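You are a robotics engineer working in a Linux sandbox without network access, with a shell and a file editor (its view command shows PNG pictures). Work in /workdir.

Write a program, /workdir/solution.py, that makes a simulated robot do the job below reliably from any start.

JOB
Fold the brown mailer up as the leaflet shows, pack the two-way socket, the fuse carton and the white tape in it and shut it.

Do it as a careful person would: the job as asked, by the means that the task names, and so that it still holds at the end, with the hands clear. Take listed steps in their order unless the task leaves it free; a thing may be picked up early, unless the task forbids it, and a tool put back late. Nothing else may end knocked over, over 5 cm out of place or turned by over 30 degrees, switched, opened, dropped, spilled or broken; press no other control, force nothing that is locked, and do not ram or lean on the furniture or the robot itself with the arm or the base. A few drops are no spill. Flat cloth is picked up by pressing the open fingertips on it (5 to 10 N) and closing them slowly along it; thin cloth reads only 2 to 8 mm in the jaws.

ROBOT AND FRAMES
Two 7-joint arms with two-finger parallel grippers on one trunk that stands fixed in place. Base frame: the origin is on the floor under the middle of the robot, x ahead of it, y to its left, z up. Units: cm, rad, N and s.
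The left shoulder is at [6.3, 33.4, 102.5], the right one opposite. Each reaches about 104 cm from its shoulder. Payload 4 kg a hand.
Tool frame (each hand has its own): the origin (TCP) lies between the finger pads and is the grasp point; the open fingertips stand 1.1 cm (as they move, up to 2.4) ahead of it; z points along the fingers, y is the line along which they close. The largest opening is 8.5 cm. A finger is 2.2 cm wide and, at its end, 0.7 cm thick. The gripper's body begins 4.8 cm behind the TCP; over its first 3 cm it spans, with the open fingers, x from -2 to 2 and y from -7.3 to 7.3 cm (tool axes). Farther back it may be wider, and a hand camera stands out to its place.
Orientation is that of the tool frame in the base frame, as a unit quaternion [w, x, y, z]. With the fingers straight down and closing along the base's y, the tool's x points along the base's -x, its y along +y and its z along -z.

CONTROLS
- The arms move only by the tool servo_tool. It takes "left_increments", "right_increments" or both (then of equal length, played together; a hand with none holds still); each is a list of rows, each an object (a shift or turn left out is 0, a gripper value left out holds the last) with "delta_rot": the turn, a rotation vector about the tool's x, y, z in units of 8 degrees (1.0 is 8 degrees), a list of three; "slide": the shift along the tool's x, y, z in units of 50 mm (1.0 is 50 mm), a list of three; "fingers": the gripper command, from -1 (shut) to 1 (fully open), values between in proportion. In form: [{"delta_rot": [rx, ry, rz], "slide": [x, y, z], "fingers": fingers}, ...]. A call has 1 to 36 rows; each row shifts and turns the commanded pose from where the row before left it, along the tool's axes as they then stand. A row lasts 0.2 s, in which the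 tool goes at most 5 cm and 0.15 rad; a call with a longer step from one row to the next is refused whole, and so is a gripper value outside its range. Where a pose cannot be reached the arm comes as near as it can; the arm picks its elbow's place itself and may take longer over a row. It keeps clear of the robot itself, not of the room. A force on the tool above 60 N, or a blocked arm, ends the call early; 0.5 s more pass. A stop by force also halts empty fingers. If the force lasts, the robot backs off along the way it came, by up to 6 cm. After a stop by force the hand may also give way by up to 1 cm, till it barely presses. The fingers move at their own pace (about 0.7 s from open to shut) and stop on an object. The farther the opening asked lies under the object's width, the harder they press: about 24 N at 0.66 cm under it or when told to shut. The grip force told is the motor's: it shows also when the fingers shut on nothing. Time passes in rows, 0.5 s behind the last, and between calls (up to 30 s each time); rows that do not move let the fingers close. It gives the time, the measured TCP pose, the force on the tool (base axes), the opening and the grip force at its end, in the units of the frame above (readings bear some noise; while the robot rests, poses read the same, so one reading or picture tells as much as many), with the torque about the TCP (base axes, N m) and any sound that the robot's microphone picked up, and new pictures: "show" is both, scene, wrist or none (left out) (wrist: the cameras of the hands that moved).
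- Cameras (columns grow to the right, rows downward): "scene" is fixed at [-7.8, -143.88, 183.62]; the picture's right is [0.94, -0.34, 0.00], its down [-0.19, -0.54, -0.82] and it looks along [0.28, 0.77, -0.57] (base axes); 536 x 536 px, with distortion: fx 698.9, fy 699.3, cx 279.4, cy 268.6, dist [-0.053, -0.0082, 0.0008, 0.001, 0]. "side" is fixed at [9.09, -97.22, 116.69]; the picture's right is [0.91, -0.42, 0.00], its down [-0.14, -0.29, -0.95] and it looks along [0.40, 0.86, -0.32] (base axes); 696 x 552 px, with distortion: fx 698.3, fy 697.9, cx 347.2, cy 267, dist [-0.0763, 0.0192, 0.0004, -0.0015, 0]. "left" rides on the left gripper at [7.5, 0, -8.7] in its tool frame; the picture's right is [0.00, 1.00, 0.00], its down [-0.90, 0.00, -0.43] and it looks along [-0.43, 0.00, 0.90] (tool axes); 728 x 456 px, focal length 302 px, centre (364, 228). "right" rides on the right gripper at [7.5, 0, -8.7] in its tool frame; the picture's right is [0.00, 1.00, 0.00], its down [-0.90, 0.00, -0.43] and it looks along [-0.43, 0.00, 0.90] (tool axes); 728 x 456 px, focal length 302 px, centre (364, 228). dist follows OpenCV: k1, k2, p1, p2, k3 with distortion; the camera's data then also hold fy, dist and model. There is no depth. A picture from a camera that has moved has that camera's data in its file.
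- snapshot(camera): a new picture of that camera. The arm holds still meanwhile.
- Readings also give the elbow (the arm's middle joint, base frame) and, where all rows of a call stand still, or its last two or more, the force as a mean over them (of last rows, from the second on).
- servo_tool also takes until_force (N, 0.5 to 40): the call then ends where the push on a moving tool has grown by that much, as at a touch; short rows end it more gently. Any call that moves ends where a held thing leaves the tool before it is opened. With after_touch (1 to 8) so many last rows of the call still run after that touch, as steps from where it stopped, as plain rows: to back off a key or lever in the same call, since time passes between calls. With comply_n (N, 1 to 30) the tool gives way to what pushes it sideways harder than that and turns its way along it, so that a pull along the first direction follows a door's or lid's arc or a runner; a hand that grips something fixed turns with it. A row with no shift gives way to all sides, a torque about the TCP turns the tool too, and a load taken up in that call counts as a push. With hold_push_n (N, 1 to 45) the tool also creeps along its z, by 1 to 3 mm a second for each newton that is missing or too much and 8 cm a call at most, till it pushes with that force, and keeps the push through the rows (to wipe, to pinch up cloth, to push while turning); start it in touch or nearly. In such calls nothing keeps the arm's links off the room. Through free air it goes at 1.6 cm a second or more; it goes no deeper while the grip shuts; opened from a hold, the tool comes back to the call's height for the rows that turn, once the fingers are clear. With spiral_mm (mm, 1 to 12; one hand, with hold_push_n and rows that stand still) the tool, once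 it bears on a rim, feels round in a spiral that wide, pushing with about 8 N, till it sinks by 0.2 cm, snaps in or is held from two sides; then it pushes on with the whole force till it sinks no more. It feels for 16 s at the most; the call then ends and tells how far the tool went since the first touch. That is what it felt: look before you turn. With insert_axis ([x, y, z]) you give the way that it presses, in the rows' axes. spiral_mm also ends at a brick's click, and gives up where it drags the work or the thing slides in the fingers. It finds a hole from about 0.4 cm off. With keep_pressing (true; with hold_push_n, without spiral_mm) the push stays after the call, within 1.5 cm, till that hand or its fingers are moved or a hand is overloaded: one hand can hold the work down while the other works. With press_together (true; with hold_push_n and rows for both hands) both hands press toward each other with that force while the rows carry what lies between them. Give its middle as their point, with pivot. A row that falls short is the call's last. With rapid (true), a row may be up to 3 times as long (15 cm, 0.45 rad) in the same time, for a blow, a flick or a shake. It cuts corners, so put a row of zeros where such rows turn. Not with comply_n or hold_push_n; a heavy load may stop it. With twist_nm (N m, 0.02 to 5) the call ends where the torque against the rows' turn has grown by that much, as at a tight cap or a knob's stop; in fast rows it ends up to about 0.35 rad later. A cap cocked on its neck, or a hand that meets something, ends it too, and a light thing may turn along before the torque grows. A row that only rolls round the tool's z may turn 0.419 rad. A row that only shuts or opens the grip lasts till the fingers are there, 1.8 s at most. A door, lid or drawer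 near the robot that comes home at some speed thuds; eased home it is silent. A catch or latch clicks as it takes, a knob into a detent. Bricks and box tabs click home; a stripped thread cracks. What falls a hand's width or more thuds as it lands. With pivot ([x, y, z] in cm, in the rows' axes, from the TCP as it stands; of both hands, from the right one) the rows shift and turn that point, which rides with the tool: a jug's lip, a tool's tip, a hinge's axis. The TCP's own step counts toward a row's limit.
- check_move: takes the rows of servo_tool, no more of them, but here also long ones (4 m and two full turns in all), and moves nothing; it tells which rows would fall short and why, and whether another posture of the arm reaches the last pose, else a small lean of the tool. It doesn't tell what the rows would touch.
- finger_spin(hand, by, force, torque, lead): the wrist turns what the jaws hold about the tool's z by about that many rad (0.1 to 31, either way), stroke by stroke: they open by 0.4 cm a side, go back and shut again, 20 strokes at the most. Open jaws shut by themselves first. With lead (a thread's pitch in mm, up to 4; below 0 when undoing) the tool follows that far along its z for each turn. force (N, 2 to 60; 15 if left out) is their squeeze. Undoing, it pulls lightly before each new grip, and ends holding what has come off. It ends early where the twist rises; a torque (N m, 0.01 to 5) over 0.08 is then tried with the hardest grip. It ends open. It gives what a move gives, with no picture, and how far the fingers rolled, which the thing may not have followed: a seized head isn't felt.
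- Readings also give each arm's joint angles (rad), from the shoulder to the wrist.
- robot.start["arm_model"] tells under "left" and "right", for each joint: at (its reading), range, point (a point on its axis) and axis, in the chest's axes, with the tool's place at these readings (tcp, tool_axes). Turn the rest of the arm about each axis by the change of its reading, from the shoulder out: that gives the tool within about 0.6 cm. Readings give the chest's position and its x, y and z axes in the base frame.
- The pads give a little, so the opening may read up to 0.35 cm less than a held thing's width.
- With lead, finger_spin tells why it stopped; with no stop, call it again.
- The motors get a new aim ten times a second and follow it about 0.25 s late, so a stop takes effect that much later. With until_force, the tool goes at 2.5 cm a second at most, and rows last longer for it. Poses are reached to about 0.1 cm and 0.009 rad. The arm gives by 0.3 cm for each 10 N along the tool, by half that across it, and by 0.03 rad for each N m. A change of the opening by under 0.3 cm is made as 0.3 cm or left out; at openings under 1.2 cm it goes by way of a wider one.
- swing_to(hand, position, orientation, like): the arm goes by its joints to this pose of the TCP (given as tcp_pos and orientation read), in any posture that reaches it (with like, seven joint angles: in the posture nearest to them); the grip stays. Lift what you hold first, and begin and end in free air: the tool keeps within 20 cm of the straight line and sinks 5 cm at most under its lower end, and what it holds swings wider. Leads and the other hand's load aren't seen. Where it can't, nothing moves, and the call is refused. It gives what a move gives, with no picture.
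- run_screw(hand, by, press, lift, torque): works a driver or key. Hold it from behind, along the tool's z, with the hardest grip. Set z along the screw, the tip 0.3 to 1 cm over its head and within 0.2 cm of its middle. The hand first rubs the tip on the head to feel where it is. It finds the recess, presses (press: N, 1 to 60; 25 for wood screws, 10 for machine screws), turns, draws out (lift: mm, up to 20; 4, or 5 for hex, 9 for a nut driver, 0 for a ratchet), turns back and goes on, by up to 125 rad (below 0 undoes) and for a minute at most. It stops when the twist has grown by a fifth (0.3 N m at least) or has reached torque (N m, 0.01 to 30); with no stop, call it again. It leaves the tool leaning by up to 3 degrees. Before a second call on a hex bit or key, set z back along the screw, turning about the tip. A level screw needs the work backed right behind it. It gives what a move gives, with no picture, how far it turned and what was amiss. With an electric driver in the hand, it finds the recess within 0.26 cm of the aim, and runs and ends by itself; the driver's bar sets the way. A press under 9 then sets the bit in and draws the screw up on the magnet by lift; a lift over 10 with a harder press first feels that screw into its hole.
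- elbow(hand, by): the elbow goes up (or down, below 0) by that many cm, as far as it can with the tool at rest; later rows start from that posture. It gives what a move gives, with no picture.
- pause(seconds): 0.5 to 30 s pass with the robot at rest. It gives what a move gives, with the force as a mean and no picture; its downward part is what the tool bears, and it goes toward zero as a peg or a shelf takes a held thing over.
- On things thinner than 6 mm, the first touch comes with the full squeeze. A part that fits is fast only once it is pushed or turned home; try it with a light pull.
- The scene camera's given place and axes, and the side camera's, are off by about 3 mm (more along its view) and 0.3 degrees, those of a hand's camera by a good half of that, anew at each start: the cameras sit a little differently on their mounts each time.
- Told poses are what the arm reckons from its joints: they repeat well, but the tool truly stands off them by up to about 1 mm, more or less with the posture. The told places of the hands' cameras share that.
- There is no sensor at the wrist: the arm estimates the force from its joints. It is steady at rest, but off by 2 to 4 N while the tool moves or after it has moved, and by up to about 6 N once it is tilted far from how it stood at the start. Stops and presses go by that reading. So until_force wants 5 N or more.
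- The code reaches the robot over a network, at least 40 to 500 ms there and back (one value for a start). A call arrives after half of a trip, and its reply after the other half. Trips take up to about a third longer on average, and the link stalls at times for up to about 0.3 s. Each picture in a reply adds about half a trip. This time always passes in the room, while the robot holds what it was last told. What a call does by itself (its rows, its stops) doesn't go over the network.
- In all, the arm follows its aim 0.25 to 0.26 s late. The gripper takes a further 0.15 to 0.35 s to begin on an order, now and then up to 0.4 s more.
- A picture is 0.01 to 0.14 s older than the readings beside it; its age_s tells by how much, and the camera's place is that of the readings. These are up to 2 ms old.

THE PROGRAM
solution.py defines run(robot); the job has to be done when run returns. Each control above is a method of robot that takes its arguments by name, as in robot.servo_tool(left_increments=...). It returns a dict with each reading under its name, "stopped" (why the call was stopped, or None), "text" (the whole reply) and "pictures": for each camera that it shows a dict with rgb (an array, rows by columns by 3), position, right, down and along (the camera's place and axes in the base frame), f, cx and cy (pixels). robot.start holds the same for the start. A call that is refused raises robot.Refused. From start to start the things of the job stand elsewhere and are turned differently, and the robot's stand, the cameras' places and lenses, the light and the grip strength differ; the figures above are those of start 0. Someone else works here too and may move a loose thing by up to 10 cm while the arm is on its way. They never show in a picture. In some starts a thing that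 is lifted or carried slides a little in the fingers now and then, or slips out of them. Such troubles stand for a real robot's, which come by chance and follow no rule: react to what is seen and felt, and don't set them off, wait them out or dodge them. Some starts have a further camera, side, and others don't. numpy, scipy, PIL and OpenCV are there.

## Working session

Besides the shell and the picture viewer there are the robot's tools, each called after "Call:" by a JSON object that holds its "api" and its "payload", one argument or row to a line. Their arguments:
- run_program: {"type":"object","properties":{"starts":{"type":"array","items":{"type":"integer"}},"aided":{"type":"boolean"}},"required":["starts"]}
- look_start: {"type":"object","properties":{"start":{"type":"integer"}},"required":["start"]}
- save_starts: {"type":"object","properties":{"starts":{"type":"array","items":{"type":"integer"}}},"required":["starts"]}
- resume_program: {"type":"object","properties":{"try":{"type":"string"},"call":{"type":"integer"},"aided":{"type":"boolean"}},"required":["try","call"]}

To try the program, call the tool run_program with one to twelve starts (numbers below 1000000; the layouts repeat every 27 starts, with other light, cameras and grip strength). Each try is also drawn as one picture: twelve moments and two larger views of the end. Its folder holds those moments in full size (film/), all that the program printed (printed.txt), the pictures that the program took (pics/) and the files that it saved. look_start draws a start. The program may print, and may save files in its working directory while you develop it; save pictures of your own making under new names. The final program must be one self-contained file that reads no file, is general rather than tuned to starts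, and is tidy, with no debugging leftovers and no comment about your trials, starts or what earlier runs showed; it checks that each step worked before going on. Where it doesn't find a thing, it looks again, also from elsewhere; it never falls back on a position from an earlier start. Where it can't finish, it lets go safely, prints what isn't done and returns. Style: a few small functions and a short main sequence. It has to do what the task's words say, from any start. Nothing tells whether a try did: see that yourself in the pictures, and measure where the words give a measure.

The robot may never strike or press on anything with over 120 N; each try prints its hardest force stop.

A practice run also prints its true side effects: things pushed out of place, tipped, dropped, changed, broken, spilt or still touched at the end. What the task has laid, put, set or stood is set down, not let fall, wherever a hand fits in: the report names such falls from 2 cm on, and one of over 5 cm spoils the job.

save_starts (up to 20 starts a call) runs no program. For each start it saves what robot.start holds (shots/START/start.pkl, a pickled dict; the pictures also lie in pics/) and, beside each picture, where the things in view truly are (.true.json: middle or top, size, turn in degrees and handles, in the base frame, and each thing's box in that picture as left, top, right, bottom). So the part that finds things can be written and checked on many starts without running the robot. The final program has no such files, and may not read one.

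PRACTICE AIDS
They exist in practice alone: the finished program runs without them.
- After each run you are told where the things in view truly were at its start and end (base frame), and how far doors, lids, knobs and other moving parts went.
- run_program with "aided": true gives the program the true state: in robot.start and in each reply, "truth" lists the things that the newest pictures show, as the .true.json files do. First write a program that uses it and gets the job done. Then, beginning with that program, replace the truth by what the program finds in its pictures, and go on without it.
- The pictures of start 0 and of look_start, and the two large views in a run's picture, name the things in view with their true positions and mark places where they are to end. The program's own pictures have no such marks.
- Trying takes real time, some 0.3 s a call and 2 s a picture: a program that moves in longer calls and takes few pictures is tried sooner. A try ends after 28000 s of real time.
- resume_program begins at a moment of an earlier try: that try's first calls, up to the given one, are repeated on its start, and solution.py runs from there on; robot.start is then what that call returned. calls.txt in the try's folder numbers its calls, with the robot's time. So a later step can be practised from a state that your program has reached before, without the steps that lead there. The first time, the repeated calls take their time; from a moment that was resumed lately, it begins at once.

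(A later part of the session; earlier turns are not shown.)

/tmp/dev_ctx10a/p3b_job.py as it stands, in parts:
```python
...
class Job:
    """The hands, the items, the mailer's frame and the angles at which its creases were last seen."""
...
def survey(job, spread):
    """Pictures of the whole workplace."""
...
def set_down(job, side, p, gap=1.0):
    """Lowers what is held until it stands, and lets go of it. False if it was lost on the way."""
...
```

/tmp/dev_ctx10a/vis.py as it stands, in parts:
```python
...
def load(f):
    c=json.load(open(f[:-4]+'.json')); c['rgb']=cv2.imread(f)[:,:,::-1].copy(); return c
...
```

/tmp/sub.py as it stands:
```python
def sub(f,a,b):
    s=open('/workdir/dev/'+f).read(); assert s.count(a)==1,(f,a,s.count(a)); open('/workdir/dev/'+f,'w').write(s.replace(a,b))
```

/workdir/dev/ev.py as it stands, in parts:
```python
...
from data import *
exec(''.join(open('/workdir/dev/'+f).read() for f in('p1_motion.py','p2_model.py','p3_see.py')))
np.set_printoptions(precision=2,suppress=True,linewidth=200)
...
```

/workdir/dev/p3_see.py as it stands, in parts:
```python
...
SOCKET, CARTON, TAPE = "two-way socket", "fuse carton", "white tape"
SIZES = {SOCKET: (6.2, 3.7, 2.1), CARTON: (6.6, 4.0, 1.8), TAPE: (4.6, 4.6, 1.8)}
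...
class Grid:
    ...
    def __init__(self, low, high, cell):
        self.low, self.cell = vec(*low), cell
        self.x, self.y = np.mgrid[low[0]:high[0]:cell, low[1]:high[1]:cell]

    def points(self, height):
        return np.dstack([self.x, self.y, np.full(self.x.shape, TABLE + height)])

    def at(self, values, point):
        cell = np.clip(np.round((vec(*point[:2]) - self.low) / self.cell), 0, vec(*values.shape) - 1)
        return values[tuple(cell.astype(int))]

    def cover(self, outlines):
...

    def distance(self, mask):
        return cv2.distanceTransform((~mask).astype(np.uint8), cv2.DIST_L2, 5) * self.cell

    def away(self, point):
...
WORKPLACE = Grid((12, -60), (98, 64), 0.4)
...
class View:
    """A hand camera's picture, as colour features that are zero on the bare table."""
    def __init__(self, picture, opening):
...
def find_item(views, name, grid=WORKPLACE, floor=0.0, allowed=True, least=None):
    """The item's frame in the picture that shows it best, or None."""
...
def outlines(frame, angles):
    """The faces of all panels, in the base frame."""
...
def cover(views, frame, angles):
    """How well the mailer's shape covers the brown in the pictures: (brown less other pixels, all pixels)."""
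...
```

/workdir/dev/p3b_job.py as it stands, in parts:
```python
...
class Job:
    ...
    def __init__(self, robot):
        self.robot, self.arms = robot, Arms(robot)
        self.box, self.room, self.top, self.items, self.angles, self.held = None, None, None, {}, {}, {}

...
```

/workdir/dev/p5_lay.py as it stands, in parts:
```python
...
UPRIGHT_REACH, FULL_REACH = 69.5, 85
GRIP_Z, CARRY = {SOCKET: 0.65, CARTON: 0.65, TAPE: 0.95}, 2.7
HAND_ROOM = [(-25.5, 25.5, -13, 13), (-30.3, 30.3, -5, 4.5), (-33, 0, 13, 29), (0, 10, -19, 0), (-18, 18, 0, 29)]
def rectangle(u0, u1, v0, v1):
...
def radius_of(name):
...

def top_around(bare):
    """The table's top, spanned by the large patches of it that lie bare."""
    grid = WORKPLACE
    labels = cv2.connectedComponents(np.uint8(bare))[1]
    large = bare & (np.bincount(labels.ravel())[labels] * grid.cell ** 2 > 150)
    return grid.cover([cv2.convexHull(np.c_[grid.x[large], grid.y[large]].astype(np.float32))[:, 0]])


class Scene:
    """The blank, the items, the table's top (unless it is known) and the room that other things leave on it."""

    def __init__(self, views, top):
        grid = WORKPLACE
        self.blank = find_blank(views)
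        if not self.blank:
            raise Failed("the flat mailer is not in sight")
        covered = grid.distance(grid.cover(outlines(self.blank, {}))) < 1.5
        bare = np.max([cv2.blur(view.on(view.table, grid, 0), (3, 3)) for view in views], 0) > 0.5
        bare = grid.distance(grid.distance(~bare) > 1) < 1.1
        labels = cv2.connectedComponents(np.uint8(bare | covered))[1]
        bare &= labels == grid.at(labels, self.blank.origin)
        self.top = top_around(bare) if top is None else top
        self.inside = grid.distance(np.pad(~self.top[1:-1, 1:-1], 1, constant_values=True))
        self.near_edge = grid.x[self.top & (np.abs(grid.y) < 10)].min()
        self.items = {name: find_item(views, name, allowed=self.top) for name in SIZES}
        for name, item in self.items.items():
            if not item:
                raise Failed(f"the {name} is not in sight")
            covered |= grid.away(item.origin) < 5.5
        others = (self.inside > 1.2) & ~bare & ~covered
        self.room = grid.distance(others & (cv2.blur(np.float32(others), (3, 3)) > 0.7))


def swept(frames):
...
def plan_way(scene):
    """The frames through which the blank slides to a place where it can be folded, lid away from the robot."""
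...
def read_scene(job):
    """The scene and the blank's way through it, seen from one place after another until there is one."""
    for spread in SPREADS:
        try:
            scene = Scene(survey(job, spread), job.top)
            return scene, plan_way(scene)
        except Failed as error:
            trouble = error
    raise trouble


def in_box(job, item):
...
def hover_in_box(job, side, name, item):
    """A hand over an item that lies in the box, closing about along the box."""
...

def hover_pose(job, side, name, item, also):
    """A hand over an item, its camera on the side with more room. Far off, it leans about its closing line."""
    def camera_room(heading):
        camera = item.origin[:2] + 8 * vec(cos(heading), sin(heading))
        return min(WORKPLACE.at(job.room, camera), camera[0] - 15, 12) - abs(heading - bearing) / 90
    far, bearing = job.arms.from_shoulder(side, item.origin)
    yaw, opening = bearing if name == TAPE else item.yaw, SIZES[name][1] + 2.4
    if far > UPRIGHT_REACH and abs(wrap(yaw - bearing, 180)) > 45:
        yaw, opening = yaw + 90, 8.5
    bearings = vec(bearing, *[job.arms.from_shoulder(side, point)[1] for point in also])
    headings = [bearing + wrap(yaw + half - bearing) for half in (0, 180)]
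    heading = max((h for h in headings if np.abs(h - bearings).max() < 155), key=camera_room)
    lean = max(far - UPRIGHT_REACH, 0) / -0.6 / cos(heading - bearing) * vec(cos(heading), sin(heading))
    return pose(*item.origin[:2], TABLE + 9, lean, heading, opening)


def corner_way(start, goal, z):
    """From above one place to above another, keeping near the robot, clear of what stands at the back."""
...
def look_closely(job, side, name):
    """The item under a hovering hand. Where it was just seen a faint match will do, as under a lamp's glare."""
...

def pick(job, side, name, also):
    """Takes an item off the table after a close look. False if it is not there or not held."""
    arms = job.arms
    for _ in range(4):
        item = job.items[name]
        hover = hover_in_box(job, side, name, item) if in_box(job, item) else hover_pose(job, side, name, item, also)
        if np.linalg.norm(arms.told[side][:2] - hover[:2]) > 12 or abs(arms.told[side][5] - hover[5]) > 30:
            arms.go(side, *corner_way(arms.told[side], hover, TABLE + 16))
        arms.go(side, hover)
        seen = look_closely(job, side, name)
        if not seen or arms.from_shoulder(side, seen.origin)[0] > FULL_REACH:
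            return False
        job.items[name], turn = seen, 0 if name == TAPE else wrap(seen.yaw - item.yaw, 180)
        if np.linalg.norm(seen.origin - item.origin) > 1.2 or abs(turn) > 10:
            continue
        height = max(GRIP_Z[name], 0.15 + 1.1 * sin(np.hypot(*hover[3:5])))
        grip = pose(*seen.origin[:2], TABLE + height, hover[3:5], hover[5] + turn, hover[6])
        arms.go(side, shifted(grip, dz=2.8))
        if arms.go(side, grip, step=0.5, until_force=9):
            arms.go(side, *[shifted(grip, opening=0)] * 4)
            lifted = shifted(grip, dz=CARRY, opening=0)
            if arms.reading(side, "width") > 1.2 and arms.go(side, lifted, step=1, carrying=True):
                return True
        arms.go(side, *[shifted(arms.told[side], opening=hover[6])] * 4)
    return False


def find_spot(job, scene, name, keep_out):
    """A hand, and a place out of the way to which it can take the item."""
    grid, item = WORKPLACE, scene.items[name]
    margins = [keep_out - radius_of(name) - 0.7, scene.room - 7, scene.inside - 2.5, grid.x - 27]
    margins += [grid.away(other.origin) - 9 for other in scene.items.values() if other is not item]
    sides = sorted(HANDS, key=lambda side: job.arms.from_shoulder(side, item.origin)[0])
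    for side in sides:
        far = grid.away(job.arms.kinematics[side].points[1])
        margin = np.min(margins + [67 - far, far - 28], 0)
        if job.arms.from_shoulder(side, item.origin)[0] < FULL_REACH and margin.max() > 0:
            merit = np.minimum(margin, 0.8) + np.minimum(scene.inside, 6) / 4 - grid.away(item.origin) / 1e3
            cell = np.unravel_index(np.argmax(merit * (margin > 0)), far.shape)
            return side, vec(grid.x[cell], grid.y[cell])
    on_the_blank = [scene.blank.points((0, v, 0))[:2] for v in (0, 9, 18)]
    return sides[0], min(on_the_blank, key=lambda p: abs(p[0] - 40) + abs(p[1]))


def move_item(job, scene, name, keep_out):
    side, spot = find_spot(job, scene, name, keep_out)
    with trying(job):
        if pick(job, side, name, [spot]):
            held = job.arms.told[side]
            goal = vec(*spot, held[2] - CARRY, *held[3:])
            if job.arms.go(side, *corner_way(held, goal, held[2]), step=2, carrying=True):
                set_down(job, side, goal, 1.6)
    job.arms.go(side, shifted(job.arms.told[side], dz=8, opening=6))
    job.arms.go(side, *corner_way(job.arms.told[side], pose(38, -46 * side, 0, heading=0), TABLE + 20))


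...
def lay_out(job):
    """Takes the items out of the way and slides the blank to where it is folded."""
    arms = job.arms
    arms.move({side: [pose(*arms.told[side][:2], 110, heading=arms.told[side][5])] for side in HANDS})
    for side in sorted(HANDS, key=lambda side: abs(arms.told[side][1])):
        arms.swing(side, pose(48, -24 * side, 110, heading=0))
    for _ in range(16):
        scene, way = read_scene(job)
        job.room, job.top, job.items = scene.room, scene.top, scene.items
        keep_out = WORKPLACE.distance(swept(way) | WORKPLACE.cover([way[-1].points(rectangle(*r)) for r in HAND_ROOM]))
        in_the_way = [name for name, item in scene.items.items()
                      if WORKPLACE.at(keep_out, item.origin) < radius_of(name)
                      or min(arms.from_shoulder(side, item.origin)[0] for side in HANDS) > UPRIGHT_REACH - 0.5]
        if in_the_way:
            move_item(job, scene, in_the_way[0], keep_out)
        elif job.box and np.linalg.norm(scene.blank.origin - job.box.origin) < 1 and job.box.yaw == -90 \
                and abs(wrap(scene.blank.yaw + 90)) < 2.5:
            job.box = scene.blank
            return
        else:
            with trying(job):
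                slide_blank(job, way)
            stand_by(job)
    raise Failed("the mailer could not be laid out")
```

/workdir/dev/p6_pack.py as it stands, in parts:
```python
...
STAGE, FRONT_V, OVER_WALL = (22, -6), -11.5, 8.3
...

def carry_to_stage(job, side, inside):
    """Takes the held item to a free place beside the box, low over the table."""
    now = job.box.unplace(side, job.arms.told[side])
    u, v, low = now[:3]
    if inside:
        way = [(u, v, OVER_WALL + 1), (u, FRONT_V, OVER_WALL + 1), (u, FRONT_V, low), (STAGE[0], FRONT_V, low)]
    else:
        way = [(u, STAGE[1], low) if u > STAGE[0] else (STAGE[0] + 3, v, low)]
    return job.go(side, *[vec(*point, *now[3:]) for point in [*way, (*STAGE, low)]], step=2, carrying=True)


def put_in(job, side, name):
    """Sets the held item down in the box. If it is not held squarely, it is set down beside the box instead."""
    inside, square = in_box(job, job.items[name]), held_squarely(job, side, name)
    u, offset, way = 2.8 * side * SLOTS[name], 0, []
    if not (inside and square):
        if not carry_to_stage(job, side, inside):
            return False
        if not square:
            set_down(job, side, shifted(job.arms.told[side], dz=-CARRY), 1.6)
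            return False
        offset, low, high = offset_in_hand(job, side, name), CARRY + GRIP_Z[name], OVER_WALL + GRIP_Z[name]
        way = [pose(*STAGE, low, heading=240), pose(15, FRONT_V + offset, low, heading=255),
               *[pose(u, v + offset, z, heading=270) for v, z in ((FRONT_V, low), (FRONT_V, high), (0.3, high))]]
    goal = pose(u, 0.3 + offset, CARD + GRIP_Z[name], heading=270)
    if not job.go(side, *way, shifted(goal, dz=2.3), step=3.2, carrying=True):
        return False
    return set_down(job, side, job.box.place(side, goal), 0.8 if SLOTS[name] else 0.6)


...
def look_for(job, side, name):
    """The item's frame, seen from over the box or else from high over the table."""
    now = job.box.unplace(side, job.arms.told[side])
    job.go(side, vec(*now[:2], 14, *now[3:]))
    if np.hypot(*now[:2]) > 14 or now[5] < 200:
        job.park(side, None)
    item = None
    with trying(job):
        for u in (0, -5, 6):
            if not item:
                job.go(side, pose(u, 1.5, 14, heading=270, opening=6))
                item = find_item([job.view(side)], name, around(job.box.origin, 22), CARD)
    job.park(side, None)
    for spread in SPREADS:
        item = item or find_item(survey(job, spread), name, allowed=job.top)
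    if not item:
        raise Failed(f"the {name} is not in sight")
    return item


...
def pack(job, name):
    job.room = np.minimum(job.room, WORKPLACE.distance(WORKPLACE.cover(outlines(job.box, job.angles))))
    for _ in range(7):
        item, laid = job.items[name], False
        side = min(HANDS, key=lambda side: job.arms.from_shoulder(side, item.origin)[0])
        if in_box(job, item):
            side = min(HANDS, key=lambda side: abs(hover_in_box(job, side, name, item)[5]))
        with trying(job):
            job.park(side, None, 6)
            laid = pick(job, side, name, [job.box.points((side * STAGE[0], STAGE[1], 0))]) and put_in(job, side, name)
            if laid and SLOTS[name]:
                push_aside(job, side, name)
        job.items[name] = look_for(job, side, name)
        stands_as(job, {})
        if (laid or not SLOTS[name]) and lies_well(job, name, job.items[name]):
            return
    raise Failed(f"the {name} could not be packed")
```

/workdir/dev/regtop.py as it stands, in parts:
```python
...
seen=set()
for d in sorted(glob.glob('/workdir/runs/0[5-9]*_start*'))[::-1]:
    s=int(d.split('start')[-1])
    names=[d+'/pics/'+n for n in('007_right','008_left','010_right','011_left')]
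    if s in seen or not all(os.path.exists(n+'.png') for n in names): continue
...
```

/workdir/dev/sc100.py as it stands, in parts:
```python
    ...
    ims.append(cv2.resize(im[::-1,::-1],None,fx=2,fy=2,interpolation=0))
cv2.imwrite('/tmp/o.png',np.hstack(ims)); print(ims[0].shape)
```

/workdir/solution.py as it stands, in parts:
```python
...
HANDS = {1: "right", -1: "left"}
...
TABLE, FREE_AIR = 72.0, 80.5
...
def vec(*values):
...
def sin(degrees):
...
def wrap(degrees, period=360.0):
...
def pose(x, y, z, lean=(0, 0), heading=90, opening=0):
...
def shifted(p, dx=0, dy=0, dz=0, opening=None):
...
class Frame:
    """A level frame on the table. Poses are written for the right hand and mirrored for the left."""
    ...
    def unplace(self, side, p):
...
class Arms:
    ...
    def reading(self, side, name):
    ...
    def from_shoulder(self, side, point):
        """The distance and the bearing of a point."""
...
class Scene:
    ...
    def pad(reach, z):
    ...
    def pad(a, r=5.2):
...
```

Call:
{"api": "run_program", "payload": {
  "starts": [113,2,9,11,19,23],
  "aided": true
}}

```text
start 113: the program ran to its end; ended at 1746 s after 706 calls; force stops 0; side effects: none; picture: runs/073_start113/film.png
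truly, at the start (base frame, cm): brown mailer middle [55.4, 5.7, 72.2], turned -87.0 degrees; two-way socket middle [54.5, -24.9, 73.0], turned -81.0 degrees; brown mailer inside top [55.8, 5.7, 72.3], turned -87.0 degrees; fuse carton middle [73.1, -14.2, 72.9], turned 124.0 degrees; white tape middle [65.1, 42.0, 72.9], turned 17.0 degrees; brown mailer right inner wall middle [56.4, -14.2, 72.2], turned to -0.0 degrees (shut 90.0, open 0.0); brown mailer right wall top middle [56.2, -10.8, 72.2], turned to -0.0 degrees (shut 90.0, open 0.0); brown mailer right outer wall middle [56.0, -7.3, 72.2], turned to 0.0 degrees (shut 90.0, open 0.0); brown mailer right front ear middle [47.3, -6.7, 72.2], turned to -0.0 degrees (shut 90.0, open 0.0); brown mailer left wall top middle [54.5, 22.2, 72.2], turned to -0.0 degrees (shut 90.0, open 0.0); brown mailer left outer wall middle [54.7, 18.7, 72.2], turned to 0.0 degrees (shut 90.0, open 0.0); brown mailer left front ear middle [46.1, 17.2, 72.2], turned to -0.0 degrees (shut 90.0, open 0.0); brown mailer left inner wall middle [54.3, 25.6, 72.2], turned to -0.0 degrees (shut 90.0, open 0.0); brown mailer left back ear middle [63.4, 18.1, 72.2], turned to -0.0 degrees (shut 90.0, open 0.0); brown mailer right back ear middle [64.6, -5.8, 72.2], turned to -0.0 degrees (shut 90.0, open 0.0); brown mailer front wall middle [46.6, 5.2, 72.2], turned to -0.0 degrees (shut 90.0, open 0.0)
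truly, at the end (base frame, cm): brown mailer middle [53.1, -0.2, 72.1], turned -90.0 degrees; two-way socket middle [54.0, -6.1, 73.3], turned 0.0 degrees; brown mailer inside top [53.5, -0.2, 72.3], turned -90.0 degrees; fuse carton middle [53.8, 5.4, 73.2], turned 2.0 degrees; white tape middle [53.9, -0.2, 73.2], turned 97.0 degrees
truly, parts that move: brown mailer right inner wall turns from 90 (shut) to 0 (open) degrees: -0 at the start, -0 to 138.1 on the way, 87.4 at the end; brown mailer right wall top turns from 90 (shut) to 0 (open) degrees: -0 at the start, -0.6 to 94 on the way, 92 at the end; brown mailer right outer wall turns from 90 (shut) to 0 (open) degrees: 0 at the start, -0.1 to 90.5 on the way, 89.6 at the end; brown mailer right front ear turns from 90 (shut) to 0 (open) degrees: -0 at the start, -46.9 to 149.3 on the way, 89.5 at the end; brown mailer left wall top turns from 90 (shut) to 0 (open) degrees: -0 at the start, -0 to 93.9 on the way, 90.9 at the end; brown mailer left outer wall turns from 90 (shut) to 0 (open) degrees: 0 at the start, 0 to 90.5 on the way, 89.6 at the end; brown mailer left front ear turns from 90 (shut) to 0 (open) degrees: -0 at the start, -46.9 to 147.8 on the way, 89.5 at the end; brown mailer left inner wall turns from 90 (shut) to 0 (open) degrees: -0 at the start, -0 to 138.5 on the way, 88.4 at the end
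The mailer is folded, packed and shut.

start 2: the program ran to its end; ended at 1437 s after 627 calls; force stops 0; side effects: none; picture: runs/073_start2/film.png
truly, at the start (base frame, cm): brown mailer middle [42.0, -11.4, 72.1], turned -106.0 degrees; two-way socket middle [38.9, -41.6, 73.0], turned 117.0 degrees; brown mailer inside top [42.4, -11.6, 72.3], turned -106.0 degrees; fuse carton middle [53.1, -37.4, 72.9], turned -174.0 degrees; white tape middle [59.7, 2.7, 72.9], turned -115.0 degrees; brown mailer left front ear middle [37.0, 2.5, 72.1], turned to -0.0 degrees (shut 90.0, open 0.0); brown mailer right lid wing middle [55.8, -26.9, 72.1], turned to 0.0 degrees (shut 90.0, open 0.0); brown mailer front wall middle [33.6, -9.0, 72.1], turned to 0.0 degrees (shut 90.0, open 0.0); brown mailer left outer wall middle [45.6, 1.0, 72.1], turned to -0.0 degrees (shut 90.0, open 0.0); brown mailer left wall top middle [46.6, 4.4, 72.1], turned to 0.0 degrees (shut 90.0, open 0.0); brown mailer right back ear middle [47.0, -25.4, 72.1], turned to 0.0 degrees (shut 90.0, open 0.0); brown mailer left inner wall middle [47.5, 7.7, 72.1], turned to 0.0 degrees (shut 90.0, open 0.0); brown mailer right inner wall middle [36.5, -30.6, 72.1], turned to 0.0 degrees (shut 90.0, open 0.0); brown mailer left back ear middle [53.7, -2.3, 72.1], turned to 0.0 degrees (shut 90.0, open 0.0); brown mailer right wall top middle [37.5, -27.3, 72.1], turned to 0.0 degrees (shut 90.0, open 0.0); brown mailer back wall middle [50.5, -13.9, 72.1], turned to -0.0 degrees (shut 90.0, open 0.0)
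truly, at the end (base frame, cm): brown mailer middle [53.1, -0.9, 72.1], turned -90.0 degrees; two-way socket middle [46.9, -37.7, 73.0], turned 110.0 degrees; brown mailer inside top [53.5, -0.9, 72.3], turned -90.0 degrees; fuse carton middle [52.9, -36.6, 72.9], turned -173.0 degrees; white tape middle [51.7, 29.5, 72.9], turned -115.0 degrees; brown mailer right lid wing middle [60.4, -12.0, 83.7], turned to 0.1 degrees (shut 90.0, open 0.0); brown mailer left lid wing middle [60.6, 10.1, 83.7], turned to -3.3 degrees (shut 90.0, open 0.0); brown mailer right wall top middle [53.1, -10.5, 78.4], turned to 92.6 degrees (shut 90.0, open 0.0); brown mailer left wall top middle [53.1, 8.6, 78.4], turned to 91.6 degrees (shut 90.0, open 0.0); brown mailer tuck flap middle [62.8, -1.0, 91.6], turned to 0.1 degrees (shut 90.0, open 0.0); brown mailer right outer wall middle [53.1, -10.8, 75.3], turned to 89.6 degrees (shut 90.0, open 0.0); brown mailer left outer wall middle [53.1, 8.9, 75.3], turned to 89.6 degrees (shut 90.0, open 0.0); brown mailer right front ear middle [49.9, -10.4, 75.2], turned to 89.5 degrees (shut 90.0, open 0.0); brown mailer left front ear middle [50.0, 8.6, 75.2], turned to 89.5 degrees (shut 90.0, open 0.0); brown mailer right inner wall middle [53.1, -10.1, 75.3], turned to 86.7 degrees (shut 90.0, open 0.0); brown mailer left inner wall middle [53.1, 8.2, 75.3], turned to 87.7 degrees (shut 90.0, open 0.0)
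truly, parts that move: brown mailer left front ear turns from 90 (shut) to 0 (open) degrees: -0 at the start, -38.6 to 150.8 on the way, 89.5 at the end; brown mailer right lid wing turns from 90 (shut) to 0 (open) degrees: 0 at the start, 0 to 0.2 on the way, 0.1 at the end; brown mailer front wall turns from 90 (shut) to 0 (open) degrees: 0 at the start, 0 to 149.5 on the way, 89.6 at the end; brown mailer left outer wall turns from 90 (shut) to 0 (open) degrees: -0 at the start, -0 to 90.5 on the way, 89.6 at the end; brown mailer left wall top turns from 90 (shut) to 0 (open) degrees: 0 at the start, 0 to 94.1 on the way, 91.6 at the end; brown mailer right back ear turns from 90 (shut) to 0 (open) degrees: 0 at the start, -47.2 to 142.7 on the way, 89.5 at the end; brown mailer left inner wall turns from 90 (shut) to 0 (open) degrees: 0 at the start, 0 to 139.4 on the way, 87.7 at the end; brown mailer right inner wall turns from 90 (shut) to 0 (open) degrees: 0 at the start, 0 to 139.6 on the way, 86.7 at the end
Stopped: the two-way socket could not be packed. Not done: pack the two-way socket, pack the fuse carton, pack the white tape, fold the tuck flap, fold the right wing, fold the left wing, shut the lid, draw the hands back.

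start 9: the program ran to its end; ended at 1946 s after 660 calls; force stops 0; side effects: none; picture: runs/073_start9/film.png
truly, at the start (base frame, cm): brown mailer middle [50.7, 4.1, 72.1], turned -56.0 degrees; two-way socket middle [45.3, -21.3, 73.0], turned -160.0 degrees; brown mailer inside top [51.1, 4.3, 72.3], turned -56.0 degrees; fuse carton middle [55.9, -26.0, 72.9], turned 23.0 degrees; white tape middle [64.0, 32.7, 72.9], turned 168.0 degrees; brown mailer left back ear middle [51.3, 18.9, 72.1], turned to 0.0 degrees (shut 90.0, open 0.0); brown mailer left outer wall middle [43.5, 14.9, 72.1], turned to -0.0 degrees (shut 90.0, open 0.0); brown mailer left lid wing middle [59.2, 23.0, 72.1], turned to 0.0 degrees (shut 90.0, open 0.0); brown mailer left wall top middle [41.6, 17.8, 72.1], turned to 0.0 degrees (shut 90.0, open 0.0); brown mailer left inner wall middle [39.7, 20.7, 72.1], turned to 0.0 degrees (shut 90.0, open 0.0); brown mailer back wall middle [58.1, 9.0, 72.1], turned to -0.0 degrees (shut 90.0, open 0.0); brown mailer right front ear middle [50.2, -10.7, 72.1], turned to -0.0 degrees (shut 90.0, open 0.0); brown mailer lid middle [65.3, 13.8, 72.1], turned to -0.0 degrees (shut 90.0, open 0.0); brown mailer right wall top middle [59.9, -9.6, 72.1], turned to 0.0 degrees (shut 90.0, open 0.0); brown mailer right inner wall middle [61.8, -12.5, 72.1], turned to 0.0 degrees (shut 90.0, open 0.0); brown mailer left front ear middle [36.9, 9.3, 72.1], turned to -0.0 degrees (shut 90.0, open 0.0)
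truly, at the end (base frame, cm): brown mailer middle [52.9, -0.6, 72.1], turned -90.0 degrees; two-way socket middle [53.8, -6.5, 73.3], turned -1.0 degrees; brown mailer inside top [53.3, -0.6, 72.3], turned -90.0 degrees; fuse carton middle [53.6, 5.3, 73.2], turned 1.0 degrees; white tape middle [53.4, -0.6, 73.2], turned 1.0 degrees; red plug shell middle [64.8, 57.9, 74.2], turned -90.0 degrees
truly, parts that move: brown mailer left back ear turns from 90 (shut) to 0 (open) degrees: 0 at the start, -43.1 to 146.2 on the way, 89.5 at the end; brown mailer left outer wall turns from 90 (shut) to 0 (open) degrees: -0 at the start, -0 to 90.5 on the way, 89.6 at the end; brown mailer left lid wing turns from 90 (shut) to 0 (open) degrees: 0 at the start, -20.7 to 155.6 on the way, 91.9 at the end; brown mailer left wall top turns from 90 (shut) to 0 (open) degrees: 0 at the start, -0.1 to 93.9 on the way, 90.5 at the end; brown mailer left inner wall turns from 90 (shut) to 0 (open) degrees: 0 at the start, 0 to 134.9 on the way, 88.8 at the end; brown mailer back wall turns from 90 (shut) to 0 (open) degrees: -0 at the start, -0 to 151.8 on the way, 91.1 at the end; brown mailer right front ear turns from 90 (shut) to 0 (open) degrees: -0 at the start, -39.5 to 145.4 on the way, 89.5 at the end; brown mailer lid turns from 90 (shut) to 0 (open) degrees: -0 at the start, -25.7 to 90.1 on the way, 89.9 at the end
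The mailer is folded, packed and shut.

start 11: the program ran to its end; ended at 2087 s after 818 calls; force stops 0; side effects: none; picture: runs/073_start11/film.png
truly, at the start (base frame, cm): brown mailer middle [43.4, 1.8, 72.1], turned -123.0 degrees; two-way socket middle [67.4, -12.3, 73.3], turned 154.0 degrees; brown mailer inside top [43.7, 1.6, 72.3], turned -123.0 degrees; fuse carton middle [55.0, -28.8, 72.9], turned 82.0 degrees; white tape middle [62.4, 29.0, 72.9], turned 21.0 degrees; brown mailer left inner wall middle [54.3, 18.5, 72.1], turned to 0.0 degrees (shut 90.0, open 0.0); brown mailer right lid wing middle [52.0, -17.0, 72.1], turned to 0.0 degrees (shut 90.0, open 0.0); brown mailer left wall top middle [52.4, 15.6, 72.1], turned to -0.0 degrees (shut 90.0, open 0.0); brown mailer left outer wall middle [50.5, 12.7, 72.1], turned to -0.0 degrees (shut 90.0, open 0.0); brown mailer left front ear middle [42.7, 16.6, 72.1], turned to -0.0 degrees (shut 90.0, open 0.0); brown mailer right back ear middle [44.1, -13.0, 72.2], turned to -0.0 degrees (shut 90.0, open 0.0); brown mailer left back ear middle [57.2, 7.1, 72.2], turned to 0.0 degrees (shut 90.0, open 0.0); brown mailer right inner wall middle [32.5, -14.9, 72.1], turned to -0.0 degrees (shut 90.0, open 0.0); brown mailer right wall top middle [34.4, -12.0, 72.1], turned to -0.0 degrees (shut 90.0, open 0.0); brown mailer right outer wall middle [36.3, -9.1, 72.1], turned to -0.0 degrees (shut 90.0, open 0.0); brown mailer lid middle [58.0, -7.7, 72.1], turned to -0.0 degrees (shut 90.0, open 0.0)
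truly, at the end (base frame, cm): brown mailer middle [53.1, -0.4, 72.1], turned -89.0 degrees; two-way socket middle [53.8, -6.3, 73.3], turned -180.0 degrees; brown mailer inside top [53.5, -0.4, 72.3], turned -89.0 degrees; fuse carton middle [53.7, 5.4, 73.2], turned -178.0 degrees; white tape middle [54.0, -0.3, 73.2], turned -52.0 degrees
truly, parts that move: brown mailer left inner wall turns from 90 (shut) to 0 (open) degrees: 0 at the start, 0 to 136 on the way, 88.6 at the end; brown mailer right lid wing turns from 90 (shut) to 0 (open) degrees: 0 at the start, 0 to 156.8 on the way, 90.7 at the end; brown mailer left wall top turns from 90 (shut) to 0 (open) degrees: -0 at the start, -0 to 93.9 on the way, 90.8 at the end; brown mailer left outer wall turns from 90 (shut) to 0 (open) degrees: -0 at the start, -0 to 90.5 on the way, 89.6 at the end; brown mailer left front ear turns from 90 (shut) to 0 (open) degrees: -0 at the start, -40 to 146.8 on the way, 89.5 at the end; brown mailer right back ear turns from 90 (shut) to 0 (open) degrees: -0 at the start, -44.5 to 146.3 on the way, 89.5 at the end; brown mailer left back ear turns from 90 (shut) to 0 (open) degrees: 0 at the start, -44.5 to 146.4 on the way, 89.5 at the end; brown mailer right inner wall turns from 90 (shut) to 0 (open) degrees: -0 at the start, -0 to 138.8 on the way, 87.4 at the end
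The mailer is folded, packed and shut.

start 19: the program ran to its end; ended at 1659 s after 661 calls; force stops 0; side effects: none; picture: runs/073_start19/film.png
truly, at the start (base frame, cm): brown mailer middle [56.3, 16.1, 72.2], turned 139.0 degrees; two-way socket middle [66.2, -10.6, 73.0], turned -123.0 degrees; brown mailer inside top [56.0, 15.8, 72.3], turned 139.0 degrees; fuse carton middle [67.6, -20.8, 72.9], turned 62.0 degrees; white tape middle [77.4, 39.9, 72.9], turned 52.0 degrees; brown mailer left lid wing middle [53.1, -4.4, 72.2], turned to -0.0 degrees (shut 90.0, open 0.0); brown mailer left back ear middle [59.6, 1.6, 72.2], turned to -0.0 degrees (shut 90.0, open 0.0); brown mailer lid middle [44.8, 2.9, 72.2], turned to -0.0 degrees (shut 90.0, open 0.0); brown mailer tuck flap middle [39.3, -3.3, 72.1], turned to 0.0 degrees (shut 90.0, open 0.0); brown mailer right front ear middle [52.9, 30.5, 72.2], turned to -0.0 degrees (shut 90.0, open 0.0); brown mailer back wall middle [50.5, 9.4, 72.2], turned to 0.0 degrees (shut 90.0, open 0.0); brown mailer right inner wall middle [41.3, 29.2, 72.2], turned to -0.0 degrees (shut 90.0, open 0.0); brown mailer right wall top middle [43.9, 26.9, 72.2], turned to -0.0 degrees (shut 90.0, open 0.0); brown mailer right outer wall middle [46.5, 24.6, 72.2], turned to 0.0 degrees (shut 90.0, open 0.0); brown mailer left wall top middle [68.7, 5.2, 72.2], turned to -0.0 degrees (shut 90.0, open 0.0); brown mailer left outer wall middle [66.1, 7.5, 72.2], turned to 0.0 degrees (shut 90.0, open 0.0)
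truly, at the end (base frame, cm): brown mailer middle [53.1, -0.6, 72.1], turned -90.0 degrees; two-way socket middle [53.9, -6.6, 73.3], turned -180.0 degrees; brown mailer inside top [53.5, -0.6, 72.3], turned -90.0 degrees; fuse carton middle [53.9, 5.3, 73.2], turned -179.0 degrees; white tape middle [53.8, -0.6, 73.2], turned 80.0 degrees
truly, parts that move: brown mailer left lid wing turns from 90 (shut) to 0 (open) degrees: -0 at the start, -20.8 to 157.5 on the way, 94 at the end; brown mailer left back ear turns from 90 (shut) to 0 (open) degrees: -0 at the start, -39.9 to 145.7 on the way, 89.5 at the end; brown mailer lid turns from 90 (shut) to 0 (open) degrees: -0 at the start, -28.9 to 90.7 on the way, 90.6 at the end; brown mailer tuck flap turns from 90 (shut) to 0 (open) degrees: 0 at the start, 0 to 118.5 on the way, 89 at the end; brown mailer right front ear turns from 90 (shut) to 0 (open) degrees: -0 at the start, -40.3 to 146.2 on the way, 89.5 at the end; brown mailer back wall turns from 90 (shut) to 0 (open) degrees: 0 at the start, 0 to 151 on the way, 91.1 at the end; brown mailer right inner wall turns from 90 (shut) to 0 (open) degrees: -0 at the start, -0 to 140.7 on the way, 88.4 at the end; brown mailer right wall top turns from 90 (shut) to 0 (open) degrees: -0 at the start, -0.7 to 92.9 on the way, 91 at the end
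The mailer is folded, packed and shut.

start 23: the program ran to its end; ended at 101 s after 54 calls; force stops 0; side effects: two-way socket was let fall 5 cm into its place; picture: runs/073_start23/film.png
truly, at the start (base frame, cm): brown mailer middle [45.9, 3.8, 72.2], turned -131.0 degrees; two-way socket middle [48.7, -26.1, 73.0], turned -8.0 degrees; brown mailer inside top [46.2, 3.5, 72.3], turned -131.0 degrees; fuse carton middle [59.1, -26.4, 72.9], turned 39.0 degrees; white tape middle [58.3, 29.2, 72.9], turned 149.0 degrees; brown mailer left front ear middle [47.3, 18.5, 72.2], turned to -0.0 degrees (shut 90.0, open 0.0); brown mailer left wall top middle [56.8, 16.2, 72.2], turned to -0.0 degrees (shut 90.0, open 0.0); brown mailer left outer wall middle [54.5, 13.5, 72.2], turned to 0.0 degrees (shut 90.0, open 0.0); brown mailer left inner wall middle [59.0, 18.7, 72.2], turned to -0.0 degrees (shut 90.0, open 0.0); brown mailer front wall middle [39.3, 9.6, 72.2], turned to -0.0 degrees (shut 90.0, open 0.0); brown mailer right lid wing middle [51.8, -16.0, 72.2], turned to -0.0 degrees (shut 90.0, open 0.0); brown mailer left back ear middle [60.3, 7.1, 72.2], turned to -0.0 degrees (shut 90.0, open 0.0); brown mailer right back ear middle [44.5, -11.0, 72.2], turned to -0.0 degrees (shut 90.0, open 0.0); mailer leaflet middle [80.7, 13.5, 85.3], turned -70.0 degrees; brown mailer back wall middle [52.5, -2.0, 72.2], turned to 0.0 degrees (shut 90.0, open 0.0); brown mailer lid middle [59.0, -7.7, 72.2], turned to -0.0 degrees (shut 90.0, open 0.0)
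truly, at the end (base frame, cm): brown mailer middle [45.9, 3.8, 72.2], turned -131.0 degrees; two-way socket middle [60.9, -24.3, 74.8], turned -10.0 degrees; brown mailer inside top [46.2, 3.5, 72.3], turned -131.0 degrees; fuse carton middle [59.1, -26.4, 72.9], turned 39.0 degrees; white tape middle [58.3, 29.2, 72.9], turned 149.0 degrees
truly, parts that move: brown mailer left front ear turns from 90 (shut) to 0 (open) degrees: -0 at the start, -0 to -0 on the way, -0 at the end; brown mailer left wall top turns from 90 (shut) to 0 (open) degrees: -0 at the start, -0 to -0 on the way, -0 at the end; brown mailer left outer wall turns from 90 (shut) to 0 (open) degrees: 0 at the start, 0 to 0 on the way, 0 at the end; brown mailer left inner wall turns from 90 (shut) to 0 (open) degrees: -0 at the start, -0 to -0 on the way, -0 at the end; brown mailer front wall turns from 90 (shut) to 0 (open) degrees: -0 at the start, -0 to -0 on the way, -0 at the end; brown mailer right lid wing turns from 90 (shut) to 0 (open) degrees: -0 at the start, -0 to -0 on the way, -0 at the end; brown mailer left back ear turns from 90 (shut) to 0 (open) degrees: -0 at the start, -0 to -0 on the way, -0 at the end; brown mailer right back ear turns from 90 (shut) to 0 (open) degrees: -0 at the start, -0 to -0 on the way, -0 at the end
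Stopped: the fuse carton is not in sight. Not done: lay the blank out, fold the front wall, fold the back wall, fold the right ears, fold the left ears, square the walls up, fold the right wall, fold the left wall, place the box, pack the two-way socket, pack the fuse carton, pack the white tape, fold the tuck flap, fold the right wing, fold the left wing, shut the lid, draw the hands back.
```

```bash
cd /workdir; dev/final; for d in runs/073*; do echo "== $d"; grep -E "TEST DROP|Trouble|FAILED|Stopped|BAD|look_for|False|shut\.$" $d/log.txt | sed -E 's/ M\(.*//; s/two-way //; s/fuse //; s/white //; s/ e\(.*//' | cut -c1-100 | tr '\n' ';'; echo; done
```

```text
== runs/073_start11
#23 TEST DROP ('socket', False) 3 of 8 [67.21, -14.17, 77.7];#378 TEST DROP ('socket', True) 3 of 12 [61.68, -22.7, 77.65];#378 put_in False;#396 look_for socket [22.02  8.6 ] 334;#418 TEST DROP ('socket', True) 21 of 36 [47.04, -22.15, 77.69];#418 put_in False;#436 look_for socket [21.42 -5.8 ] 324;#465 look_for socket [ 5.65 -0.  ] 178;#485 TEST DROP ('carton', True) 7 of 11 [46.99, -29.94, 77.8];#485 put_in False;#503 look_for carton [29.52 -6.1 ] 82;#525 TEST DROP ('carton', True) 30 of 36 [46.98, -22.17, 77.76];#525 put_in False;#543 look_for carton [21.62 -5.7 ] 322;#561 pick right carton False w=6.47;#579 look_for carton [ 22.32 -12.9 ] 336;#608 look_for carton [-5.25  0.1 ] 182;#630 TEST DROP ('tape', True) 19 of 36 [47.05, 21.83, 78.08];#630 put_in False;#648 look_for tape [-22.28  -5.6 ] -10;#670 TEST DROP ('tape', True) 16 of 33 [46.98, 21.83, 78.06];#670 put_in False;#688 look_for tape [-21.48  -5.  ] -10;#714 look_for tape [0.  0.6] -10;The mailer is folded, packed and shut.;
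== runs/073_start113
#335 TEST DROP ('socket', True) 32 of 36 [41.5, -15.21, 77.75];#335 put_in False;#353 look_for socket [ 15.87 -11.5 ] 330;#373 TEST DROP ('socket', True) 9 of 9 [47.0, -22.24, 77.73];#373 put_in False;#391 look_for socket [23.27 -6.5 ] 330;#420 look_for socket [5.4 0.4] 178;#440 TEST DROP ('carton', True) 3 of 14 [65.9, -23.75, 77.72];#440 put_in False;#458 look_for carton [23.27 13.  ] 116;#477 TEST DROP ('carton', True) 3 of 3 [66.02, -23.63, 77.66];#497 look_for carton [-5.25  0.4 ] 2;#517 TEST DROP ('tape', True) 11 of 20 [47.0, 39.67, 78.05];#517 put_in False;#535 look_for tape [-39.73  -5.9 ] -10;#557 TEST DROP ('tape', True) 14 of 36 [47.06, 21.79, 78.03];#557 put_in False;#575 look_for tape [-21.83  -5.8 ] -10;#601 look_for tape [-0.25  0.35] -10;The mailer is folded, packed and shut.;
== runs/073_start19
#379 TEST DROP ('socket', True) 27 of 36 [45.25, 19.19, 77.76];#379 put_in False;#397 look_for socket [-20.13  -7.6 ] 200;#419 TEST DROP ('socket', True) 1 of 36 [46.98, 21.49, 77.76];#419 put_in False;#437 look_for socket [-22.03  -5.9 ] 194;#466 look_for socket [5.35 0.35] 180;#494 look_for carton [-5.5  0.5] 182;#513 TEST DROP ('tape', True) 1 of 3 [70.77, 47.29, 76.31];#526 TEST DROP ('tape', True) 23 of 36 [43.22, 16.72, 78.07];#526 put_in False;#531 look_for tape [-17.    -9.65] -10;#557 look_for tape [0.   0.35] -10;The mailer is folded, packed and shut.;
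== runs/073_start2
#311 TEST DROP ('socket', True) 7 of 15 [46.95, -37.94, 77.74];#311 put_in False;#329 look_for socket [36.79 -5.8 ] 290;#359 pick right socket False w=6.01;#377 look_for socket [36.79 -5.9 ] 290;#407 pick right socket False w=6.05;#425 look_for socket [36.79 -5.9 ] 290;#455 pick right socket False w=6.01;#473 look_for socket [36.89 -5.9 ] 290;#503 pick right socket False w=6.01;#521 look_for socket [36.79 -6.  ] 290;#551 pick right socket False w=6.12;#569 look_for socket [36.79 -5.9 ] 290;#599 pick right socket False w=6.05;#617 look_for socket [36.79 -5.9 ] 290;Stopped: the socket could not be packed. Not done: pack the two-way socket, pack the carton, pack th;
== runs/073_start23
#23 TEST DROP ('socket', False) 8 of 12 [60.8, -24.4, 77.73];#52 read_scene FAILED the carton is not in sight;Stopped: the carton is not in sight. Not done: lay the blank out, fold the front wall, fold the back;
== runs/073_start9
#354 TEST DROP ('socket', True) 2 of 3 [65.7, -23.21, 76.86];#365 TEST DROP ('socket', True) 7 of 11 [52.69, -23.21, 77.72];#365 put_in False;#383 look_for socket [22.55 -0.3 ] 200;#411 look_for socket [5.4 0.5] 178;#433 TEST DROP ('carton', True) 3 of 33 [46.98, -22.52, 77.76];#433 put_in False;#451 look_for carton [22.45 -5.9 ] 46;#470 TEST DROP ('carton', True) 3 of 3 [46.69, -22.93, 77.77];#490 look_for carton [-5.35  0.35] 2;#510 TEST DROP ('tape', True) 16 of 17 [46.97, 23.47, 78.07];#510 put_in False;#528 look_for tape [-25.15  -6.2 ] -10;#554 look_for tape [0.   0.35] -10;The mailer is folded, packed and shut.;
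```

```bash
cd /workdir; python3 - <<'E'
exec(open('/tmp/sub.py').read())
sub('p3_see.py','''    def at(self, values, point):
        cell = np.clip(np.round((vec(*point[:2]) - self.low) / self.cell), 0, vec(*values.shape) - 1)
        return values[tuple(cell.astype(int))]
''','''    def at(self, values, points):
        cells = np.clip(np.round((points[..., :2] - self.low) / self.cell), 0, vec(*values.shape) - 1).astype(int)
        return values[cells[..., 0], cells[..., 1]]
''')
sub('p3b_job.py','self.box, self.room, self.top, self.items,','self.box, self.room, self.inside, self.items,')
sub('p5_lay.py','''def top_around(bare):
    """The table's top, spanned by the large patches of it that lie bare."""
''','''def inside_table(bare):
    """How far each cell lies inside the table's top, which is spanned by the large patches of it that lie bare."""
''')
sub('p5_lay.py','''    return grid.cover([cv2.convexHull(np.c_[grid.x[large], grid.y[large]].astype(np.float32))[:, 0]])
''','''    top = grid.cover([cv2.convexHull(np.c_[grid.x[large], grid.y[large]].astype(np.float32))[:, 0]])
    return grid.distance(np.pad(~top[1:-1, 1:-1], 1, constant_values=True))
''')
sub('p5_lay.py','def __init__(self, views, top):','def __init__(self, views, inside):')
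sub('p5_lay.py','''        self.top = top_around(bare) if top is None else top
        self.inside = grid.distance(np.pad(~self.top[1:-1, 1:-1], 1, constant_values=True))
        self.near_edge = grid.x[self.top & (np.abs(grid.y) < 10)].min()
        self.items = {name: find_item(views, name, allowed=self.top) for name in SIZES}
''','''        self.inside = inside_table(bare) if inside is None else inside
        self.near_edge = grid.x[(self.inside > 0) & (np.abs(grid.y) < 10)].min()
        self.items = {name: find_item(views, name, allowed=self.inside > 0) for name in SIZES}
''')
sub('p5_lay.py','Scene(survey(job, spread), job.top)','Scene(survey(job, spread), job.inside)')
sub('p5_lay.py','job.room, job.top, job.items = scene.room, scene.top, scene.items','job.room, job.inside, job.items = scene.room, scene.inside, scene.items')
sub('p6_pack.py','allowed=job.top)','allowed=job.inside > 0)')
sub('p5_lay.py','def hover_pose(job, side, name, item, also):','def hover_pose(job, side, name, item, also, crosswise):')
sub('p5_lay.py','''    if far > UPRIGHT_REACH and abs(wrap(yaw - bearing, 180)) > 45:
        yaw, opening''','''    if far > UPRIGHT_REACH:
        crosswise = abs(wrap(yaw - bearing, 180)) > 45
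    if crosswise:
        yaw, opening''')
s=open('/workdir/dev/p5_lay.py').read()
a=s.index('def pick('); b=s.index('def find_spot(')
s=s[:a]+'''def pick(job, side, name, also):
    """Takes an item off the table, crosswise if a finger finds no room. False if it is not there or not held."""
    arms, crosswise = job.arms, False
    for _ in range(5):
        item = job.items[name]
        hover = (hover_in_box(job, side, name, item) if in_box(job, item)
                 else hover_pose(job, side, name, item, also, crosswise))
        if np.linalg.norm(arms.told[side][:2] - hover[:2]) > 12 or abs(arms.told[side][5] - hover[5]) > 30:
            arms.go(side, *corner_way(arms.told[side], hover, TABLE + 16))
        arms.go(side, hover)
        seen = look_closely(job, side, name)
        if not seen or arms.from_shoulder(side, seen.origin)[0] > FULL_REACH:
            return False
        job.items[name], turn = seen, 0 if name == TAPE else wrap(seen.yaw - item.yaw, 180)
        if np.linalg.norm(seen.origin - item.origin) > 1.2 or abs(turn) > 10:
            continue
        height = max(GRIP_Z[name], 0.15 + 1.1 * sin(np.hypot(*hover[3:5])))
        grip = pose(*seen.origin[:2], TABLE + height, hover[3:5], hover[5] + turn, hover[6])
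        arms.go(side, shifted(grip, dz=2.8))
        if arms.go(side, grip, step=0.5, until_force=9):
            arms.go(side, *[shifted(grip, opening=0)] * 4)
            lifted = shifted(grip, dz=CARRY, opening=0)
            if arms.reading(side, "width") > 1.2 and arms.go(side, lifted, step=1, carrying=True):
                return True
        else:
            crosswise = not crosswise
        arms.go(side, *[shifted(arms.told[side], opening=hover[6])] * 4)
    return False


def carry(job, side, name, goal):
    """Takes the held item low over the table to a place, round the other things. False if it is lost."""
    def effort(end):
        return grid.at(cost, np.linspace(end[:2], bends, 30)).mean(0) * np.linalg.norm(bends - end[:2], axis=1)
    grid, held = WORKPLACE, job.arms.told[side]
    far = grid.away(job.arms.kinematics[side].points[1])
    margins = [2 * (job.room - 10), 3 * (job.inside - 4), 2 * (UPRIGHT_REACH - far), 3 * (far - 30), 3 * (grid.x - 27)]
    margins += [grid.away(item.origin) - 9 for other, item in job.items.items() if other != name]
    cost, bends = 1 + np.sum(np.minimum(margins, 0) ** 2, 0), np.c_[grid.x[::4, ::4].ravel(), grid.y[::4, ::4].ravel()]
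    bend = bends[np.argmin(effort(held) + effort(goal))]
    return job.arms.go(side, vec(*bend, *held[2:]), vec(*goal[:2], *held[2:]), step=2, carrying=True)


'''+s[b:]
open('/workdir/dev/p5_lay.py','w').write(s)
sub('p5_lay.py','''        if pick(job, side, name, [spot]):
            held = job.arms.told[side]
            goal = vec(*spot, held[2] - CARRY, *held[3:])
            if job.arms.go(side, *corner_way(held, goal, held[2]), step=2, carrying=True):
                set_down(job, side, goal, 1.6)
''','''        if pick(job, side, name, [spot]) and carry(job, side, name, spot):
            set_down(job, side, shifted(job.arms.told[side], dz=-CARRY), 1.6)
''')
s=open('/workdir/dev/p6_pack.py').read()
a=s.index('def carry_to_stage('); b=s.index('def put_in(')
s=s[:a]+'''def stage(job, side):
    """The free place beside the box where a hand turns what it holds."""
    return job.box.points((side * STAGE[0], STAGE[1], 0))


def lift_out(job, side):
    """Takes the held item out of the box over its front wall. False if it is lost."""
    u, v, low, *grip = job.box.unplace(side, job.arms.told[side])
    way = [(u, v, OVER_WALL + 1), (u, FRONT_V, OVER_WALL + 1), (u, FRONT_V, low), (STAGE[0], FRONT_V, low)]
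    return job.go(side, *[vec(*point, *grip) for point in way], step=2, carrying=True)


'''+s[b:]
open('/workdir/dev/p6_pack.py','w').write(s)
sub('p6_pack.py','''        if not carry_to_stage(job, side, inside):
''','''        if inside and not lift_out(job, side) or not carry(job, side, name, stage(job, side)):
''')
sub('p6_pack.py','[job.box.points((side * STAGE[0], STAGE[1], 0))]) and put_in','[stage(job, side)]) and put_in')
E
grep -n "\.at(" dev/p*.py | cut -c1-150; dev/final; python3 dev/unused.py | head -3; awk 'length>120' solution.py
cat > /tmp/b.py <<'E'
import sys,glob,os; sys.path.insert(0,'/workdir')
import json, numpy as np, cv2, pickle, types
import solution as S
from solution import *
def pic(p):
    c=json.load(open(p+'.json')); c={k:np.array(v) if isinstance(v,list) else v for k,v in c.items()}; c['rgb']=cv2.imread(p+'.png')[...,::-1]; return c
start=pickle.load(open(glob.glob('/workdir/shots/*/start.pkl')[0],'rb'))
job=S.Job(types.SimpleNamespace(start=start)); W=WORKPLACE
if not os.path.exists('/tmp/scenes.pkl'):
    sc={}
    for d in sorted(glob.glob('/workdir/runs/0[5-9]*_start*'))[::-1]:
        s=int(d.split('start')[-1])%27; names=[d+'/pics/'+n for n in('007_right','008_left','010_right','011_left')]
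        if s not in sc and all(os.path.exists(n+'.png') for n in names): sc[s]=Scene([View(pic(n),0.) for n in names],None)
    pickle.dump(sc,open('/tmp/scenes.pkl','wb'))
ims=[]
for s,sc in sorted(pickle.load(open('/tmp/scenes.pkl','rb')).items()):
    way=plan_way(sc); job.room,job.inside,job.items=sc.room,sc.inside,sc.items
    keep=W.distance(swept(way)|W.cover([way[-1].points(rectangle(*r)) for r in HAND_ROOM]))
    im=np.zeros(sc.room.shape+(3,),np.uint8); im[sc.inside>0]=(60,90,60); im[sc.room==0]=(0,0,200); px=lambda p:tuple(int(x) for x in ((vec(*p[:2])-W.low)/W.cell)[::-1])
    worst=[99,99]
    def go(side,*ps,**k):
        pts=[job.arms.told[side],*ps]
        for a,b in zip(pts,pts[1:]):
            cv2.line(im,px(a),px(b),col,1); q=np.linspace(a[:2],b[:2],30)
            worst[0]=min(worst[0],*[np.linalg.norm(q-i.origin[:2],axis=1).min() for n,i in job.items.items() if n!=name]); worst[1]=min(worst[1],W.at(job.room,q).min())
    job.arms.go=go; col=(0,255,255)
    for rep in range(2):
      for name,item in list(sc.items.items()):
        if W.at(keep,item.origin)<radius_of(name) or min(job.arms.from_shoulder(x,item.origin)[0] for x in HANDS)>69:
            side,spot=find_spot(job,sc,name,keep); job.arms.told[side]=pose(*item.origin); cv2.circle(im,px(item.origin),7,(150,150,150),1)
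            carry(job,side,name,spot); sc.items[name]=Frame(*spot,72,item.yaw)
    job.box=Frame(53,0,72,-90); ang={'front':90,'back':90,'lid':-12,**{(n,x):90 for n in('outer','top','inner','front ear','back ear') for x in HANDS}}
    m=W.cover(outlines(job.box,ang)); im[m]=(60,120,180); job.room=np.minimum(job.room,W.distance(m)); col=(255,255,0)
    for name,item in list(sc.items.items()):
        side=min(HANDS,key=lambda x:job.arms.from_shoulder(x,item.origin)[0]); job.arms.told[side]=pose(*item.origin); cv2.circle(im,px(item.origin),7,(255,255,255),1)
        carry(job,side,name,stage(job,side)); sc.items[name]=Frame(53,0,72,0)
    im=im[::-1,::-1][:-20,20:-20].copy(); cv2.putText(im,f'{s} i{worst[0]:.0f} r{worst[1]:.0f}',(3,190),0,.5,(255,255,255),1); ims.append(im)
ims+=[0*ims[0]]*3
cv2.imwrite('/tmp/o.png',np.vstack([np.hstack(ims[i:i+6]) for i in range(0,30,6)]))
E
time python3 /tmp/b.py
```

```text
dev/p5_lay.py:40:        bare &= labels == grid.at(labels, self.blank.origin)
dev/p5_lay.py:103:        return min(WORKPLACE.at(job.room, camera), camera[0] - 15, 12) - abs(heading - bearing) / 90
dev/p5_lay.py:164:        return grid.at(cost, np.linspace(end[:2], bends, 30)).mean(0) * np.linalg.norm(bends - end[:2], axis=1)
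dev/p5_lay.py:248:                      if WORKPLACE.at(keep_out, item.origin) < radius_of(name)
unused run
[(29, 'shut_lid'), (28, 'pick'), (28, 'move'), (26, 'fold_side'), (24, 'lay_out'), (22, 'fold_back'), (21, 'roll_side'), (21, 'make_panels')]
real	1m30.236s
user	1m29.363s
sys	0m0.296s
```

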